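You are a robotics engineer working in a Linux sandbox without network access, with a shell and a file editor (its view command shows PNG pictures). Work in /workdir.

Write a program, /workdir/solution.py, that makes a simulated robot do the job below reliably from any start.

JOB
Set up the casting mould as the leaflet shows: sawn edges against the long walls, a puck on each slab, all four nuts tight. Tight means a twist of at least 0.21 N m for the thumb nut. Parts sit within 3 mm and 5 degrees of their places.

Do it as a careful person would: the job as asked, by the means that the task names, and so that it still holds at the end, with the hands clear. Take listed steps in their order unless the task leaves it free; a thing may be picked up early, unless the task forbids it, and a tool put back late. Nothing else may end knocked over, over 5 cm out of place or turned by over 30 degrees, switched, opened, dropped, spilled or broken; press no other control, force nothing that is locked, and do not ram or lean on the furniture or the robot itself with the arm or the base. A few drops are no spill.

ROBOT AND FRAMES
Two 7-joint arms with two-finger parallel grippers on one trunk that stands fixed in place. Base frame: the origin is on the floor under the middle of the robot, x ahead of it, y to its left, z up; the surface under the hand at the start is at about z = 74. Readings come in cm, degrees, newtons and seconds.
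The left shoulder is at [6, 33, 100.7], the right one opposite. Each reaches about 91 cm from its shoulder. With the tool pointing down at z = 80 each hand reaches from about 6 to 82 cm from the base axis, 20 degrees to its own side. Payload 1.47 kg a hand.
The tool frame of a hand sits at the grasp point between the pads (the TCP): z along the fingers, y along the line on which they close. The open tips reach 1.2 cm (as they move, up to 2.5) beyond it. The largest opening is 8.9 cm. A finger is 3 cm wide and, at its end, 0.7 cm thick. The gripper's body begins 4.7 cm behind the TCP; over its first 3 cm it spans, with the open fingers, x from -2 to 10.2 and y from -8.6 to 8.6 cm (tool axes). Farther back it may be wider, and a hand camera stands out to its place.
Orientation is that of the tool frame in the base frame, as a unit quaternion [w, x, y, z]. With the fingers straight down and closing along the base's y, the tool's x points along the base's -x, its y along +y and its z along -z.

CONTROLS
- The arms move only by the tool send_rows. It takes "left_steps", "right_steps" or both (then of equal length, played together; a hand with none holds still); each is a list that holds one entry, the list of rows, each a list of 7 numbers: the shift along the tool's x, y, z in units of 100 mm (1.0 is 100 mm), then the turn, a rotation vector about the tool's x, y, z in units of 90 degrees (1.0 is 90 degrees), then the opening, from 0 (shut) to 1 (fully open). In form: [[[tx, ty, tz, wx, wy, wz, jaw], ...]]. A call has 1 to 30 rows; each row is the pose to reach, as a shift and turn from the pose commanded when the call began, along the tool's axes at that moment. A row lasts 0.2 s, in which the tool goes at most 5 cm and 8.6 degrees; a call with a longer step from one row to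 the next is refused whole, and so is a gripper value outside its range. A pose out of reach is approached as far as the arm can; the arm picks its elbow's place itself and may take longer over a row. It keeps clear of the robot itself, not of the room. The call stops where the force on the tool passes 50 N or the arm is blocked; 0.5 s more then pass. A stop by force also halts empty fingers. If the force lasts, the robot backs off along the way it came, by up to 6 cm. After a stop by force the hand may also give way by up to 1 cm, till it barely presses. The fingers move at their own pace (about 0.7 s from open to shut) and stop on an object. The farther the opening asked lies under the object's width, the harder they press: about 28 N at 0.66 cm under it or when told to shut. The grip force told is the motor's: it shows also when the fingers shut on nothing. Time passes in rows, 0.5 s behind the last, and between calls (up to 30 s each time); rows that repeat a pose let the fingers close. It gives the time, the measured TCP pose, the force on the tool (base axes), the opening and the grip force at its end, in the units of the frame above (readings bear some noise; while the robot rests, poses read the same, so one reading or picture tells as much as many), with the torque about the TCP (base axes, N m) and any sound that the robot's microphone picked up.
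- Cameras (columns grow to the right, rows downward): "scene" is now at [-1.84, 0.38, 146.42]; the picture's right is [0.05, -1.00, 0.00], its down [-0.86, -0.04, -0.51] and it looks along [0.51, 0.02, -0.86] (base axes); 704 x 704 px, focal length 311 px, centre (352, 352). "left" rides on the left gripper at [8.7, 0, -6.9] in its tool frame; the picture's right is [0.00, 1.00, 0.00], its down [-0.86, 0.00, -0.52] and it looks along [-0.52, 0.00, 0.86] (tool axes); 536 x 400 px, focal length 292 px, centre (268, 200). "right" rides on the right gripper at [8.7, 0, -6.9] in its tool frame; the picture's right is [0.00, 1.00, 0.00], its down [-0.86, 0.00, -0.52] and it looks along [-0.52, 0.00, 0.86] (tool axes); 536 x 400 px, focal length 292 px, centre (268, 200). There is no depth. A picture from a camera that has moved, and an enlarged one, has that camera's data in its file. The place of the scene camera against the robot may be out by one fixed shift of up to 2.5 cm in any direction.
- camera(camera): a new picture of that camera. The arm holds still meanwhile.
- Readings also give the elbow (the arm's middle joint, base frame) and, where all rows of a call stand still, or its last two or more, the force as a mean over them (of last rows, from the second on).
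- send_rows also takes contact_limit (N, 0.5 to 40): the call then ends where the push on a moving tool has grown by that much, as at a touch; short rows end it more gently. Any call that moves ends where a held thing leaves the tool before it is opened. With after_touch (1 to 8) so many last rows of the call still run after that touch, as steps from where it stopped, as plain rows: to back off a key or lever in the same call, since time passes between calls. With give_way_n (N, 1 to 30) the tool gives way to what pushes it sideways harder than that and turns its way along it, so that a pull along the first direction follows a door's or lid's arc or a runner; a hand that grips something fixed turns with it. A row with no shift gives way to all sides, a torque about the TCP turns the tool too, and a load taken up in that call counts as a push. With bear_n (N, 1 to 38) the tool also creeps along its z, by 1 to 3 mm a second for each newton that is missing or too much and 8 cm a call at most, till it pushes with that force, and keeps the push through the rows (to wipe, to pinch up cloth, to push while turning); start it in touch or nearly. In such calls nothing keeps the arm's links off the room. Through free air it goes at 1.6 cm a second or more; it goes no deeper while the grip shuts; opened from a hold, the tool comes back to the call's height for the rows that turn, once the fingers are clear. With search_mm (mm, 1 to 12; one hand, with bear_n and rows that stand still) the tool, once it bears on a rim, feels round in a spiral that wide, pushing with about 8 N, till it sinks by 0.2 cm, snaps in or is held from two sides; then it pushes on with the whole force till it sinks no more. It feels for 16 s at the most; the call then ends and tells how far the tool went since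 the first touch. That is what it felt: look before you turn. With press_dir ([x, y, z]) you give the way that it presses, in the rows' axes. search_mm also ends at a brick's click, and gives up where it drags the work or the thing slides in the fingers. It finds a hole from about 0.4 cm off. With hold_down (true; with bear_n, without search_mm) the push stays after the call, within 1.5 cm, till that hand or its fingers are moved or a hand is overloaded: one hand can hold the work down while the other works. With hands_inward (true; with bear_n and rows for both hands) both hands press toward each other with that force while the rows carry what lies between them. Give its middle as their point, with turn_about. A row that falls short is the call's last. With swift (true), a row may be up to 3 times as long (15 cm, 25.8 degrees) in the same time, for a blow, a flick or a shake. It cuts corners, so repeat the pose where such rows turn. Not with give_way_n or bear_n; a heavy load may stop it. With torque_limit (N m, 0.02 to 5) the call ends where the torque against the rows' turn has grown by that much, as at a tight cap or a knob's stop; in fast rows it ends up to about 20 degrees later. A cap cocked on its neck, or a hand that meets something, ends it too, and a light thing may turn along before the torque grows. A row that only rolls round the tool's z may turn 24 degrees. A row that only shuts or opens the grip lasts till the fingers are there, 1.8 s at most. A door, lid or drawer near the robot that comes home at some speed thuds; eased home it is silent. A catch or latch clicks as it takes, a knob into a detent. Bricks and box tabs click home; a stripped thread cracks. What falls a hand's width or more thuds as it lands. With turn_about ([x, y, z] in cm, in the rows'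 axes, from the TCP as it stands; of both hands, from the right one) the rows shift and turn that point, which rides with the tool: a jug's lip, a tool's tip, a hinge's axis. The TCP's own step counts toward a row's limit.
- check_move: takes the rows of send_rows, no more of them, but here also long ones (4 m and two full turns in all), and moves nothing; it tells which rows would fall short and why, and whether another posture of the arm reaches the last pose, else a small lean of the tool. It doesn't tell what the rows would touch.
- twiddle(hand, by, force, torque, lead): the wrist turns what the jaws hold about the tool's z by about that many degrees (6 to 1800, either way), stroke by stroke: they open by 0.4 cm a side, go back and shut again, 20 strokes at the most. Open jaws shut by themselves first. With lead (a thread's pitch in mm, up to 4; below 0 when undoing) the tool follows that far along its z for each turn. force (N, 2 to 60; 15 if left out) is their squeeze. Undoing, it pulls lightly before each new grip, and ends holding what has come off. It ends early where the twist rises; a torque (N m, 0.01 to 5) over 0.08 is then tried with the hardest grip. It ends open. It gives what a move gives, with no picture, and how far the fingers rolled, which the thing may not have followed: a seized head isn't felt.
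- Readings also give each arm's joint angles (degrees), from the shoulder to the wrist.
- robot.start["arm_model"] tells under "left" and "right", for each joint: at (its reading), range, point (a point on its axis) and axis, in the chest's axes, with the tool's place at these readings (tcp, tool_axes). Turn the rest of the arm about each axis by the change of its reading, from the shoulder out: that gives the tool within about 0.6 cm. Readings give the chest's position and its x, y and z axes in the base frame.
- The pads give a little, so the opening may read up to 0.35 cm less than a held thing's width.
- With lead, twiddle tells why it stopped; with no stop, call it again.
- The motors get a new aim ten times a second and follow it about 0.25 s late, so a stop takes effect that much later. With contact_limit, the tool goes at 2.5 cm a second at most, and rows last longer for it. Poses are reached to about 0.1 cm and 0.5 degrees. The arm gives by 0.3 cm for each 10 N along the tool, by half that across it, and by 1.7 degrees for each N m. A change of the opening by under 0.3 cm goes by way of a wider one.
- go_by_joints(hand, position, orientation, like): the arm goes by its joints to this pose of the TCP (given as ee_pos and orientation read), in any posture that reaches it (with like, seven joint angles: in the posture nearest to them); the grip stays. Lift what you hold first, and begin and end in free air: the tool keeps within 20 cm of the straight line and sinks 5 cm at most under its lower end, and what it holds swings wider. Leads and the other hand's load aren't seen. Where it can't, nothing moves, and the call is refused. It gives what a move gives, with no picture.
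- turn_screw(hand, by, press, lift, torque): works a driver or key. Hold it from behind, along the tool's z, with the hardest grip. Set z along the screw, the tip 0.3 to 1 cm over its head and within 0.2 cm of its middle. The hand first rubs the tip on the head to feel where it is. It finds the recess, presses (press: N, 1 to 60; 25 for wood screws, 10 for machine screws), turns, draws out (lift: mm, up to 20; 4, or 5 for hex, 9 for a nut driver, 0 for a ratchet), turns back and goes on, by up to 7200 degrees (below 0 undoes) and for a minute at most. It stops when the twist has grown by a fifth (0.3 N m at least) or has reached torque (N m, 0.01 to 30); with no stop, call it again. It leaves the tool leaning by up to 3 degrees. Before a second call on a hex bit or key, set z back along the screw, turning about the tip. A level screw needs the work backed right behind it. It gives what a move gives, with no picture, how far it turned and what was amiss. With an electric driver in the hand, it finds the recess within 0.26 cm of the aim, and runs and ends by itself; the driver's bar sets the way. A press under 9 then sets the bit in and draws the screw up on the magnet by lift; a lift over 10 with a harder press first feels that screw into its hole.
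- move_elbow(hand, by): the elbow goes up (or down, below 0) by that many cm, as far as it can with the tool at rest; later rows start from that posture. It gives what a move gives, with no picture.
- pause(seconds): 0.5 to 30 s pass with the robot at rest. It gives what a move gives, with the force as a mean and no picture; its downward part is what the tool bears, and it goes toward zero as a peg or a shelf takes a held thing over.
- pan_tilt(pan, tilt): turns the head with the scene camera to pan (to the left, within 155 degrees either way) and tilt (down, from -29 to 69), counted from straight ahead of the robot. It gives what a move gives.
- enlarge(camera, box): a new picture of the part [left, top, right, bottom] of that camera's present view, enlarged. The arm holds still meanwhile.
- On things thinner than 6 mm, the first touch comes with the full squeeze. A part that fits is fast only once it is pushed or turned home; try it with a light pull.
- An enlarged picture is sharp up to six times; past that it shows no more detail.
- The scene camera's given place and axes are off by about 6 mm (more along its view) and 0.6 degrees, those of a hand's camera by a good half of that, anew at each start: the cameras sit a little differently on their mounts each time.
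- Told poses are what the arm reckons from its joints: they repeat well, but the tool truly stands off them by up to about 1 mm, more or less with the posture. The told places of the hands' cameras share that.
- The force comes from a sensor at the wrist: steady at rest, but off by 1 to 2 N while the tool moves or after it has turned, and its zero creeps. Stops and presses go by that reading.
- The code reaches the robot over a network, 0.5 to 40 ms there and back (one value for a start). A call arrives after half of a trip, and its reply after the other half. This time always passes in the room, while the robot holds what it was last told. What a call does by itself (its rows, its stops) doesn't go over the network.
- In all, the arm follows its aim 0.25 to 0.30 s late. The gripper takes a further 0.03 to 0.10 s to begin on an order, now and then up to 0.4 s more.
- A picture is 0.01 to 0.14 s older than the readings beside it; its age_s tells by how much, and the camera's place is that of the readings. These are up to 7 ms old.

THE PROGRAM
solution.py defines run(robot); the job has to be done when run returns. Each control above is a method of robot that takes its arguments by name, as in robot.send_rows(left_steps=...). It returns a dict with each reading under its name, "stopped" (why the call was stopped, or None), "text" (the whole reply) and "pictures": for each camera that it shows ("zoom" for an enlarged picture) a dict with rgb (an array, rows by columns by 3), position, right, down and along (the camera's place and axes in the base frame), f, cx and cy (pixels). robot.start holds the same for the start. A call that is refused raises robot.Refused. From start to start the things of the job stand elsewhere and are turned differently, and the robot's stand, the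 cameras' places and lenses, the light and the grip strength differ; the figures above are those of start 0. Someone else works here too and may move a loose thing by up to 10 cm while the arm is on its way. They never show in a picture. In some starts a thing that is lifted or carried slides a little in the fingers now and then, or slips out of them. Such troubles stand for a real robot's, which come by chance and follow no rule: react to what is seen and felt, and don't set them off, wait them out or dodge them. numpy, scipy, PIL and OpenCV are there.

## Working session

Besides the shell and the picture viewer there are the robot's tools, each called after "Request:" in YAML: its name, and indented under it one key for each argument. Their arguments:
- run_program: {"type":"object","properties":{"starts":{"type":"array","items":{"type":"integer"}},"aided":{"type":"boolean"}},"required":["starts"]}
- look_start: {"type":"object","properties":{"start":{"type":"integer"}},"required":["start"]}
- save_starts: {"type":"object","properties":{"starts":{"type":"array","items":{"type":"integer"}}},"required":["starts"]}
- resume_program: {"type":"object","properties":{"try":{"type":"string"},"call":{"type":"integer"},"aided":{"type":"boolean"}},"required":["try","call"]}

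Start 0 reads:
time_s: 0.0
left_ee_pos: [43.87, 14.84, 104.96]
left_orientation: [0.0, -0.001, 1.0, 0.0]
left_wrist_force: [0.0, 0.0, 0.0]
left_torque: [0.0, 0.0, 0.0]
left_finger_gap: 8.88
left_grip_force: 0.0
left_joint angles: [40.3, -11.8, -13.2, 115.5, -2.8, 76.0, -151.9]
left_elbow: [6.0, 34.6, 130.4]
right_ee_pos: [42.84, -17.5, 100.42]
right_orientation: [0.0, -0.001, 1.0, 0.0]
right_wrist_force: [0.0, 0.0, 0.0]
right_torque: [0.0, 0.0, 0.0]
right_finger_gap: 8.88
right_grip_force: 0.1
right_joint angles: [82.3, -25.3, -51.1, 125.3, -20.4, 72.3, -139.6]
right_elbow: [8.8, -42.99, 128.61]
chest position: [0.01, -0.0, 100.71]
chest axes: [[1.0, 0.0004, 0.0], [-0.0004, 1.0, 0.0], [0.0, 0.0, 1.0]]
head pan, tilt: [2.6, 59.0]
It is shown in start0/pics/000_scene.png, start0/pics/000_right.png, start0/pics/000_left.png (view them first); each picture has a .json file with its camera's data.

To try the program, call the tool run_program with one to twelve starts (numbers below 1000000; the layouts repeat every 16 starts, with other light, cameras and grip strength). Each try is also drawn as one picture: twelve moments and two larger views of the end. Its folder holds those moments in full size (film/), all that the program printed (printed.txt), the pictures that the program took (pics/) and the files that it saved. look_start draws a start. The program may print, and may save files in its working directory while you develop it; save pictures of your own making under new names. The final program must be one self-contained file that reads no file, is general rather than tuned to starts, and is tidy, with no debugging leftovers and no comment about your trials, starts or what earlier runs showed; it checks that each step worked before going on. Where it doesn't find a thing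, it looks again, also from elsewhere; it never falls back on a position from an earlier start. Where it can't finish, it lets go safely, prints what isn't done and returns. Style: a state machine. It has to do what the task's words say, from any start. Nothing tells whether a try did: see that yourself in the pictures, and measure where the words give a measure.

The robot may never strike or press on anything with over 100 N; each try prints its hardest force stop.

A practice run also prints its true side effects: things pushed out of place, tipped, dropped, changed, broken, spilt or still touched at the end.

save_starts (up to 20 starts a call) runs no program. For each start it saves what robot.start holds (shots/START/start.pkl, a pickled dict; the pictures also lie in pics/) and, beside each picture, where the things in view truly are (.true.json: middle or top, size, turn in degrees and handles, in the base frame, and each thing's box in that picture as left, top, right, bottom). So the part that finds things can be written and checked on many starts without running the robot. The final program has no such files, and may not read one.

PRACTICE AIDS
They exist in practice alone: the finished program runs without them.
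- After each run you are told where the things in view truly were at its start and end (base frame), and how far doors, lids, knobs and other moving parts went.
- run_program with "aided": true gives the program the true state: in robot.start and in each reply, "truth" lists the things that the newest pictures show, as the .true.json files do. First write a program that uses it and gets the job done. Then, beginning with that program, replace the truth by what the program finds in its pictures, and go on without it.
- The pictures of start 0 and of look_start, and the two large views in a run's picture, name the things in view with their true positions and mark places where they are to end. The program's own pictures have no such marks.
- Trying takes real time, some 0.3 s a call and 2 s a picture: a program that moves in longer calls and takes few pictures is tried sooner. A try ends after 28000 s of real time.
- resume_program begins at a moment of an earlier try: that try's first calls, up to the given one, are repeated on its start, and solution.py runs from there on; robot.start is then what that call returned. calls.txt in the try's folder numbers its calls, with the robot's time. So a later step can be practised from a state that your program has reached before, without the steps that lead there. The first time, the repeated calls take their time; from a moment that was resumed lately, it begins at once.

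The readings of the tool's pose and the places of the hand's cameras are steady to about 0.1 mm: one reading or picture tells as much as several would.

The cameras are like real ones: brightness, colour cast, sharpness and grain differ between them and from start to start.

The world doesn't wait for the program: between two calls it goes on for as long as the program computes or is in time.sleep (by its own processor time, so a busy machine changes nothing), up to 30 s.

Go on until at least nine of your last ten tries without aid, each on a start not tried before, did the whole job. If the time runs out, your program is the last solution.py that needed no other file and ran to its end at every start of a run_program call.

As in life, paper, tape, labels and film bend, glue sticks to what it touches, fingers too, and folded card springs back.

```bash
cd /workdir; ls -laR . | head -50; cat start0/pics/*.json; nproc; free -g
```

```text
.:
total 16
drwxr-xr-x  4 agent agent 4096 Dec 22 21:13 .
drwxr-xr-x 22 root  root  4096 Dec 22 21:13 ..
drwxr-xr-x  2 agent agent 4096 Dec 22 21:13 pics
drwxr-xr-x  3 agent agent 4096 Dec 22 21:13 start0

./pics:
total 8
drwxr-xr-x 2 agent agent 4096 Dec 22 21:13 .
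drwxr-xr-x 4 agent agent 4096 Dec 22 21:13 ..

./start0:
total 12
drwxr-xr-x 3 agent agent 4096 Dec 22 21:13 .
drwxr-xr-x 4 agent agent 4096 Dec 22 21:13 ..
drwxr-xr-x 2 agent agent 4096 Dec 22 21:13 pics

./start0/pics:
total 1404
drwxr-xr-x 2 agent agent   4096 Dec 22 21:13 .
drwxr-xr-x 3 agent agent   4096 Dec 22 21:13 ..
-rw-r--r-- 1 agent agent    194 Jan  1  1970 000_left.json
-rw-r--r-- 1 agent agent 334596 Jan  1  1970 000_left.png
-rw-r--r-- 1 agent agent    196 Jan  1  1970 000_right.json
-rw-r--r-- 1 agent agent 318389 Jan  1  1970 000_right.png
-rw-r--r-- 1 agent agent    194 Jan  1  1970 000_scene.json
-rw-r--r-- 1 agent agent 758601 Jan  1  1970 000_scene.png
{"position": [35.17, 14.95, 111.93], "right": [-0.0001, 1.0, -0.0018], "down": [0.8553, 0.001, 0.5182], "along": [0.5182, -0.0014, -0.8553], "f": 292.0, "cx": 268.0, "cy": 200.0, "age_s": 0.101}{"position": [34.22, -17.52, 107.46], "right": [-0.0001, 1.0, -0.0015], "down": [0.8554, 0.0008, 0.5178], "along": [0.5178, -0.0013, -0.8554], "f": 292.0, "cx": 268.0, "cy": 200.0, "age_s": 0.109}{"position": [-1.84, 0.38, 146.42], "right": [0.0457, -0.999, 0.0], "down": [-0.8565, -0.0392, -0.5147], "along": [0.5141, 0.0235, -0.8574], "f": 311.2, "cx": 352.0, "cy": 352.0, "age_s": 0.124}2
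               total        used        free      shared  buff/cache   available
Mem:               3           0           3           0           0           3
Swap:              0           0           0
```

View /workdir/start0/pics/000_scene.png

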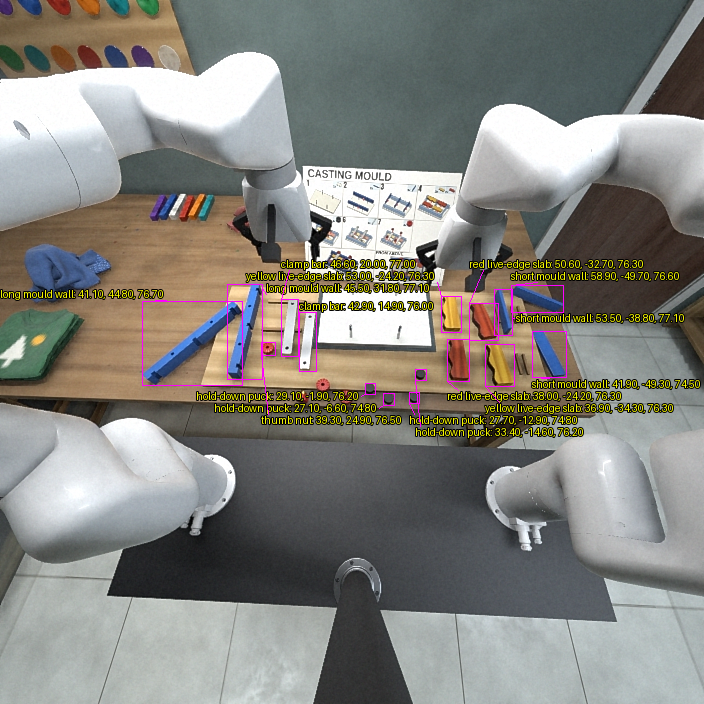

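View /workdir/start0/pics/000_right.png

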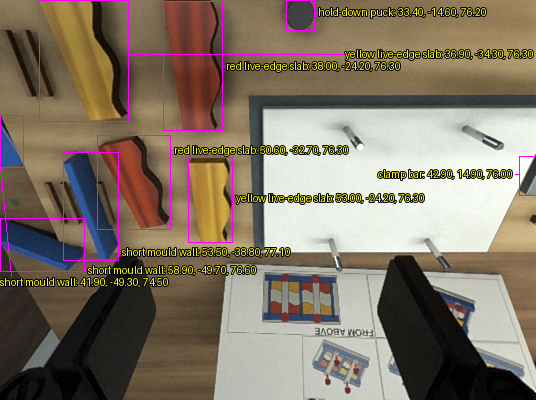

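View /workdir/start0/pics/000_left.png

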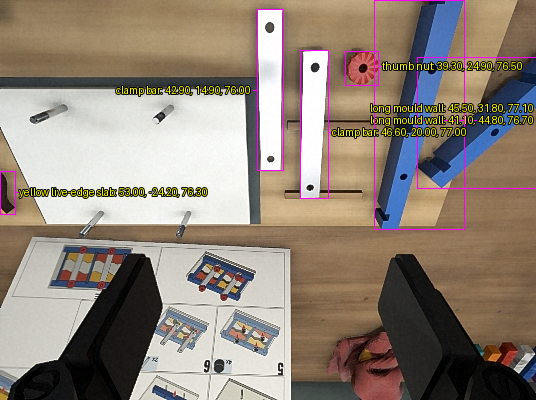

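Request:
save_starts:
  starts: [0,1,2,3,4,5,6,7,8,9,10,11,12,13,14,15]

```text
shots/0: start.pkl, pics/000_scene.true.json, pics/000_right.true.json, pics/000_left.true.json
shots/1: start.pkl, pics/000_scene.true.json, pics/000_right.true.json, pics/000_left.true.json
shots/2: start.pkl, pics/000_scene.true.json, pics/000_right.true.json, pics/000_left.true.json
shots/3: start.pkl, pics/000_scene.true.json, pics/000_right.true.json, pics/000_left.true.json
shots/4: start.pkl, pics/000_scene.true.json, pics/000_right.true.json, pics/000_left.true.json
shots/5: start.pkl, pics/000_scene.true.json, pics/000_right.true.json, pics/000_left.true.json
shots/6: start.pkl, pics/000_scene.true.json, pics/000_right.true.json, pics/000_left.true.json
shots/7: start.pkl, pics/000_scene.true.json, pics/000_right.true.json, pics/000_left.true.json
shots/8: start.pkl, pics/000_scene.true.json, pics/000_right.true.json, pics/000_left.true.json
shots/9: start.pkl, pics/000_scene.true.json, pics/000_right.true.json, pics/000_left.true.json
shots/10: start.pkl, pics/000_scene.true.json, pics/000_right.true.json, pics/000_left.true.json
shots/11: start.pkl, pics/000_scene.true.json, pics/000_right.true.json, pics/000_left.true.json
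shots/12: start.pkl, pics/000_scene.true.json, pics/000_right.true.json, pics/000_left.true.json
shots/13: start.pkl, pics/000_scene.true.json, pics/000_right.true.json, pics/000_left.true.json
shots/14: start.pkl, pics/000_scene.true.json, pics/000_right.true.json, pics/000_left.true.json
shots/15: start.pkl, pics/000_scene.true.json, pics/000_right.true.json, pics/000_left.true.json
```

```bash
cd /workdir; ls -R shots | head -40; cat shots/0/pics/*scene.true.json; python3 -c "
import pickle
d=pickle.load(open('shots/0/start.pkl','rb'))
for k,v in d.items():
    if k!='pictures': print(k,v)
"; python3 --version; pip list 2>/dev/null
```

```text
shots:
0
1
10
11
12
13
14
15
2
3
4
5
6
7
8
9

shots/0:
pics
start.pkl

shots/0/pics:
000_left.json
000_left.png
000_left.true.json
000_right.json
000_right.png
000_right.true.json
000_scene.json
000_scene.png
000_scene.true.json

shots/1:
pics
start.pkl

shots/1/pics:
000_left.json
000_left.png
{"time_s": 0.0, "things": [{"name": "long mould wall", "centre": [41.1, 44.8, 76.7], "size": [29.0, 2.4, 3.4], "yaw": 142.0, "tilt": 6, "foot_top_z": [74.0, 79.4], "box": [142, 301, 242, 385]}, {"name": "long mould wall", "centre": [45.5, 31.8, 77.1], "size": [29.0, 2.4, 3.4], "yaw": -180.0, "tilt": 0, "foot_top_z": [75.4, 78.8], "box": [227, 284, 262, 379]}, {"name": "short mould wall", "centre": [53.5, -38.8, 77.1], "size": [1.0, 13.6, 3.4], "yaw": -90.0, "tilt": 0, "foot_top_z": [75.4, 78.8], "box": [494, 289, 512, 335]}, {"name": "short mould wall", "centre": [58.9, -49.7, 76.6], "size": [1.0, 13.6, 3.4], "yaw": 159.0, "tilt": 9, "foot_top_z": [74.0, 79.2], "box": [511, 285, 563, 312]}, {"name": "short mould wall", "centre": [41.9, -49.3, 74.5], "size": [1.0, 13.6, 3.4], "yaw": 99.0, "tilt": 90, "foot_top_z": [74.0, 75.0], "box": [532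, 331, 566, 377]}, {"name": "red live-edge slab", "centre": [38.0, -24.2, 76.3], "size": [11.2, 4.4, 1.8], "yaw": 0.0, "tilt": 0, "foot_top_z": [75.4, 77.2], "box": [447, 339, 469, 381]}, {"name": "hold-down puck", "centre": [29.1, -1.9, 76.2], "size": [2.4, 2.4, 1.6], "yaw": -152.0, "tilt": 0, "foot_top_z": [75.4, 77.0], "box": [365, 383, 375, 394]}, {"name": "yellow live-edge slab", "centre": [36.9, -34.3, 76.3], "size": [11.2, 4.4, 1.8], "yaw": 6.0, "tilt": 0, "foot_top_z": [75.4, 77.2], "box": [485, 344, 514, 386]}, {"name": "hold-down puck", "centre": [27.1, -6.6, 74.8], "size": [2.4, 2.4, 1.6], "yaw": 43.0, "tilt": 0, "foot_top_z": [74.0, 75.6], "box": [383, 393, 394, 405]}, {"name": "yellow live-edge slab", "centre": [53.0, -24.2, 76.3], "size": [11.2, 4.4, 1.8], "yaw": 0.0, "tilt": 0, "foot_top_z": [75.4, 77.2], "box": [441, 296, 461, 332]}, {"name": "hold-down puck", "centre": [27.7, -12.9, 74.8], "size": [2.4, 2.4, 1.6], "yaw": -134.0, "tilt": 0, "foot_top_z": [74.0, 75.6], "box": [409, 392, 419, 403]}, {"name": "red live-edge slab", "centre": [50.6, -32.7, 76.3], "size": [11.2, 4.4, 1.8], "yaw": 12.0, "tilt": 0, "foot_top_z": [75.4, 77.2], "box": [469, 303, 498, 340]}, {"name": "hold-down puck", "centre": [33.4, -14.6, 76.2], "size": [2.4, 2.4, 1.6], "yaw": 94.0, "tilt": 0, "foot_top_z": [75.4, 77.0], "box": [415, 369, 426, 380]}, {"name": "clamp bar", "centre": [42.9, 14.9, 76.0], "size": [2.6, 18.0, 1.2], "yaw": -89.0, "tilt": 0, "foot_top_z": [75.4, 76.6], "box": [299, 312, 316, 371]}, {"name": "clamp bar", "centre": [46.6, 20.0, 77.0], "size": [2.6, 18.0, 1.2], "yaw": 92.0, "tilt": 0, "foot_top_z": [76.4, 77.6], "box": [281, 299, 298, 356]}, {"name": "thumb nut", "centre": [39.3, 24.9, 76.5], "size": [3.2, 3.0, 2.2], "yaw": 174.0, "tilt": 0, "foot_top_z":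 [75.4, 77.6], "box": [261, 342, 275, 355]}]}stopped None
text time_s: 0.0
left_ee_pos: [43.87, 14.84, 104.96]
left_orientation: [0.0, -0.001, 1.0, 0.0]
left_wrist_force: [0.0, 0.0, 0.0]
left_torque: [0.0, 0.0, 0.0]
left_finger_gap: 8.88
left_grip_force: 0.0
left_joint angles: [40.3, -11.8, -13.2, 115.5, -2.8, 76.0, -151.9]
left_elbow: [6.0, 34.6, 130.4]
right_ee_pos: [42.84, -17.5, 100.42]
right_orientation: [0.0, -0.001, 1.0, 0.0]
right_wrist_force: [0.0, 0.0, 0.0]
right_torque: [0.0, 0.0, 0.0]
right_finger_gap: 8.88
right_grip_force: 0.1
right_joint angles: [82.3, -25.3, -51.1, 125.3, -20.4, 72.3, -139.6]
right_elbow: [8.8, -42.99, 128.61]
chest position: [0.01, -0.0, 100.71]
chest axes: [[1.0, 0.0004, 0.0], [-0.0004, 1.0, 0.0], [0.0, 0.0, 1.0]]
head pan, tilt: [2.6, 59.0]
time_s 0.0
left_ee_pos [43.87, 14.84, 104.96]
left_orientation [0.0, -0.001, 1.0, 0.0]
left_wrist_force [0.0, 0.0, 0.0]
left_torque [0.0, 0.0, 0.0]
left_finger_gap 8.88
left_grip_force 0.0
left_joint angles [40.3, -11.8, -13.2, 115.5, -2.8, 76.0, -151.9]
left_elbow [6.0, 34.6, 130.4]
right_ee_pos [42.84, -17.5, 100.42]
right_orientation [0.0, -0.001, 1.0, 0.0]
right_wrist_force [0.0, 0.0, 0.0]
right_torque [0.0, 0.0, 0.0]
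right_finger_gap 8.88
right_grip_force 0.1
right_joint angles [82.3, -25.3, -51.1, 125.3, -20.4, 72.3, -139.6]
right_elbow [8.8, -42.99, 128.61]
chest position [0.01, -0.0, 100.71]
chest axes [[1.0, 0.0004, 0.0], [-0.0004, 1.0, 0.0], [0.0, 0.0, 1.0]]
head pan, tilt [2.6, 59.0]
arm_model {'left': {'at': [40.31, -11.83, -13.21, 115.54, -2.77, 75.97, -151.91], 'range': [[-175.0, 175.0], [-116.0, 118.0], [-175.0, 175.0], [-3.0, 181.0], [-175.0, 175.0], [-95.0, 178.0], [-175.0, 175.0]], 'point': [[6.0, 33.0, 0.0], [6.0, 33.0, 0.0], [1.42, 36.89, 28.68], [6.01, 34.57, 29.73], [37.17, 18.39, 28.95], [37.17, 18.39, 28.95], [43.88, 14.82, 19.26]], 'axis': [[0.0, 0.0, -1.0], [0.647, 0.7625, 0.0], [0.1564, -0.1327, -0.9788], [0.4593, 0.8871, -0.0469], [-0.8564, 0.4562, 0.2419], [0.4701, 0.8826, 0.0], [-0.0005, 0.0003, 1.0]], 'slides': [False, False, False, False, False, False, False], 'tcp': [43.89, 14.81, 4.28], 'tool_axes': [[-1.0, -0.0008, -0.0005], [-0.0008, 1.0, -0.0003], [0.0005, -0.0003, -1.0]]}, 'right': {'at': [82.28, -25.26, -51.14, 125.31, -20.43, 72.29, -139.6], 'range': [[-175.0, 175.0], [-116.0, 118.0], [-175.0, 175.0], [-3.0, 181.0], [-175.0, 175.0], [-95.0, 178.0], [-175.0, 175.0]], 'point': [[6.0, -33.0, 0.0], [6.0, -33.0, 0.0], [4.32, -45.39, 26.5], [8.77, -42.99, 27.9], [37.04, -22.45, 24.4], [37.04, -22.45, 24.4], [42.82, -17.52, 14.7]], 'axis': [[0.0, 0.0, 1.0], [-0.9909, 0.1343, 0.0], [-0.0573, -0.4229, 0.9043], [-0.5272, 0.782, 0.3323], [0.725, 0.618, -0.3042], [-0.6488, 0.761, -0.0001], [0.0002, 0.0, -1.0]], 'slides': [False, False, False, False, False, False, False], 'tcp': [42.82, -17.52, -0.27], 'tool_axes': [[-1.0, -0.0008, -0.0002], [-0.0008, 1.0, 0.0], [0.0002, 0.0, -1.0]]}}
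Python 3.13.15
```

```bash
cd /workdir; cat > solution.py <<'E'
import numpy as np
from PIL import Image
def run(robot):
    r=robot.go_by_joints(hand="left",position=[30,48,110],orientation=[0,0,1,0])
    r=robot.go_by_joints(hand="right",position=[30,-48,110],orientation=[0,0,1,0])
    print(r["text"])
    r=robot.pan_tilt(pan=0,tilt=55)
    print(r["text"], r["pictures"].keys())
    r=robot.camera(camera="scene")
    print(r["text"], r.keys())
    for b in ([290,175,470,320],[290,175,380,255],[375,175,465,255],[290,235,380,315],[375,235,465,315],[290,300,450,440],[130,280,330,440],[420,280,590,440]):
        r=robot.enlarge(camera="scene",box=b)
        print({k:(v if k!='rgb' else v.shape) for k,v in r["pictures"]["zoom"].items()})
    print(r["text"])
E
python3 - <<'E'
from PIL import Image
W=Image.new('RGB',(4*500,4*300))
for i in range(16):
    im=Image.open(f'/workdir/shots/{i}/pics/000_scene.png').crop((100,150,600,450))
    W.paste(im,((i%4)*500,(i//4)*300))
W.save('/workdir/all.png')
E
python3 - <<'E'
import json
for i in range(16):
    print('---',i)
    S={}
    for c in ['scene','left','right']:
        for t in json.load(open(f'/workdir/shots/{i}/pics/000_{c}.true.json'))['things']:
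            t.pop('box'); S[(t['name'],tuple(t['centre']))]=t
    for k in sorted(S):
        t=S[k]; print(' '.join(str(v) for kk,v in t.items() if kk!='size' or i<1))
E
```

```text
--- 0Traceback (most recent call last):
  File "<stdin>", line 7, in <module>
KeyError: 'box'
```

Request:
run_program:
  starts: [0]
  aided: true

```text
start 0: the program ran to its end; ended at 5 s after 12 calls; force stops 0; side effects: none; picture: runs/002_start0/film.png
truly, at the start (base frame, cm): long mould wall middle [41.1, 44.8, 76.7], turned 142.0 degrees; long mould wall middle [45.5, 31.8, 77.1], turned -180.0 degrees; short mould wall middle [53.5, -38.8, 77.1], turned -90.0 degrees; short mould wall middle [58.9, -49.7, 76.6], turned 159.0 degrees; short mould wall middle [41.9, -49.3, 74.5], turned 99.0 degrees; red live-edge slab middle [38.0, -24.2, 76.3], turned 0.0 degrees; hold-down puck middle [29.1, -1.9, 76.2], turned -152.0 degrees; yellow live-edge slab middle [36.9, -34.3, 76.3], turned 6.0 degrees; hold-down puck middle [27.1, -6.6, 74.8], turned 43.0 degrees; yellow live-edge slab middle [53.0, -24.2, 76.3], turned 0.0 degrees; hold-down puck middle [27.7, -12.9, 74.8], turned -134.0 degrees; red live-edge slab middle [50.6, -32.7, 76.3], turned 12.0 degrees; hold-down puck middle [33.4, -14.6, 76.2], turned 94.0 degrees; clamp bar middle [42.9, 14.9, 76.0], turned -89.0 degrees; clamp bar middle [46.6, 20.0, 77.0], turned 92.0 degrees; thumb nut middle [39.3, 24.9, 76.5], turned 174.0 degrees
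truly, at the end (base frame, cm): long mould wall middle [41.1, 44.8, 76.7], turned 142.0 degrees; long mould wall middle [45.5, 31.8, 77.1], turned -180.0 degrees; short mould wall middle [53.5, -38.8, 77.1], turned -90.0 degrees; short mould wall middle [58.9, -49.7, 76.6], turned 159.0 degrees; short mould wall middle [41.9, -49.3, 74.5], turned 99.0 degrees; red live-edge slab middle [38.0, -24.2, 76.3], turned 0.0 degrees; hold-down puck middle [29.1, -1.9, 76.2], turned -152.0 degrees; yellow live-edge slab middle [36.9, -34.3, 76.3], turned 6.0 degrees; hold-down puck middle [27.1, -6.6, 74.8], turned 43.0 degrees; yellow live-edge slab middle [53.0, -24.2, 76.3], turned 0.0 degrees; hold-down puck middle [27.7, -12.9, 74.8], turned -134.0 degrees; red live-edge slab middle [50.6, -32.7, 76.3], turned 12.0 degrees; hold-down puck middle [33.4, -14.6, 76.2], turned 94.0 degrees; clamp bar middle [42.9, 14.9, 76.0], turned -89.0 degrees; clamp bar middle [46.6, 20.0, 77.0], turned 92.0 degrees; thumb nut middle [39.3, 24.9, 76.5], turned 174.0 degrees
1.0]
right_elbow: [-6.31, -55.5, 115.82]
chest position: [0.01, -0.0, 100.71]
chest axes: [[1.0, 0.0, 0.0], [0.0, 1.0, 0.0], [0.0, 0.0, 1.0]]
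head pan, tilt: [0.0, 54.9] dict_keys([])
taken dict_keys(['stopped', 'text', 'taken', 'truth', 'pictures'])
{'position': array([ -1.21,   0.  , 147.05]), 'right': array([ 4.e-04, -1.e+00,  0.e+00]), 'down': array([-8.182e-01, -3.000e-04, -5.749e-01]), 'along': array([ 5.749e-01,  2.000e-04, -8.182e-01]), 'f': 1217.2, 'cx': 242.5, 'cy': 760.7, 'age_s': 0.122, 'rgb': (704, 704, 3)}
{'position': array([ -1.21,   0.  , 147.05]), 'right': array([ 4.e-04, -1.e+00,  0.e+00]), 'down': array([-8.182e-01, -3.000e-04, -5.749e-01]), 'along': array([ 5.749e-01,  2.000e-04, -8.182e-01]), 'f': 2434.3, 'cx': 485.0, 'cy': 1423.6, 'age_s': 0.095, 'rgb': (704, 704, 3)}
{'position': array([ -1.21,   0.  , 147.05]), 'right': array([ 4.e-04, -1.e+00,  0.e+00]), 'down': array([-8.182e-01, -3.000e-04, -5.749e-01]), 'along': array([ 5.749e-01,  2.000e-04, -8.182e-01]), 'f': 2434.3, 'cx': -179.9, 'cy': 1423.6, 'age_s': 0.122, 'rgb': (704, 704, 3)}
{'position': array([ -1.21,   0.  , 147.05]), 'right': array([ 4.e-04, -1.e+00,  0.e+00]), 'down': array([-8.182e-01, -3.000e-04, -5.749e-01]), 'along': array([ 5.749e-01,  2.000e-04, -8.182e-01]), 'f': 2434.3, 'cx': 485.0, 'cy': 954.3, 'age_s': 0.116, 'rgb': (704, 704, 3)}
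{'position': array([ -1.21,   0.  , 147.05]), 'right': array([ 4.e-04, -1.e+00,  0.e+00]), 'down': array([-8.182e-01, -3.000e-04, -5.749e-01]), 'along': array([ 5.749e-01,  2.000e-04, -8.182e-01]), 'f': 2434.3, 'cx': -179.9, 'cy': 954.3, 'age_s': 0.123, 'rgb': (704, 704, 3)}
{'position': array([ -1.21,   0.  , 147.05]), 'right': array([ 4.e-04, -1.e+00,  0.e+00]), 'down': array([-8.182e-01, -3.000e-04, -5.749e-01]), 'along': array([ 5.749e-01,  2.000e-04, -8.182e-01]), 'f': 1369.3, 'cx': 272.8, 'cy': 272.8, 'age_s': 0.116, 'rgb': (704, 704, 3)}
{'position': array([ -1.21,   0.  , 147.05]), 'right': array([ 4.e-04, -1.e+00,  0.e+00]), 'down': array([-8.182e-01, -3.000e-04, -5.749e-01]), 'along': array([ 5.749e-01,  2.000e-04, -8.182e-01]), 'f': 1095.5, 'cx': 781.4, 'cy': 323.8, 'age_s': 0.1, 'rgb': (704, 704, 3)}
{'position': array([ -1.21,   0.  , 147.05]), 'right': array([ 4.e-04, -1.e+00,  0.e+00]), 'down': array([-8.182e-01, -3.000e-04, -5.749e-01]), 'along': array([ 5.749e-01,  2.000e-04, -8.182e-01]), 'f': 1288.8, 'cx': -281.6, 'cy': 318.9, 'age_s': 0.093, 'rgb': (704, 704, 3)}
4.14 times; it has an f, cx and cy of its own
```

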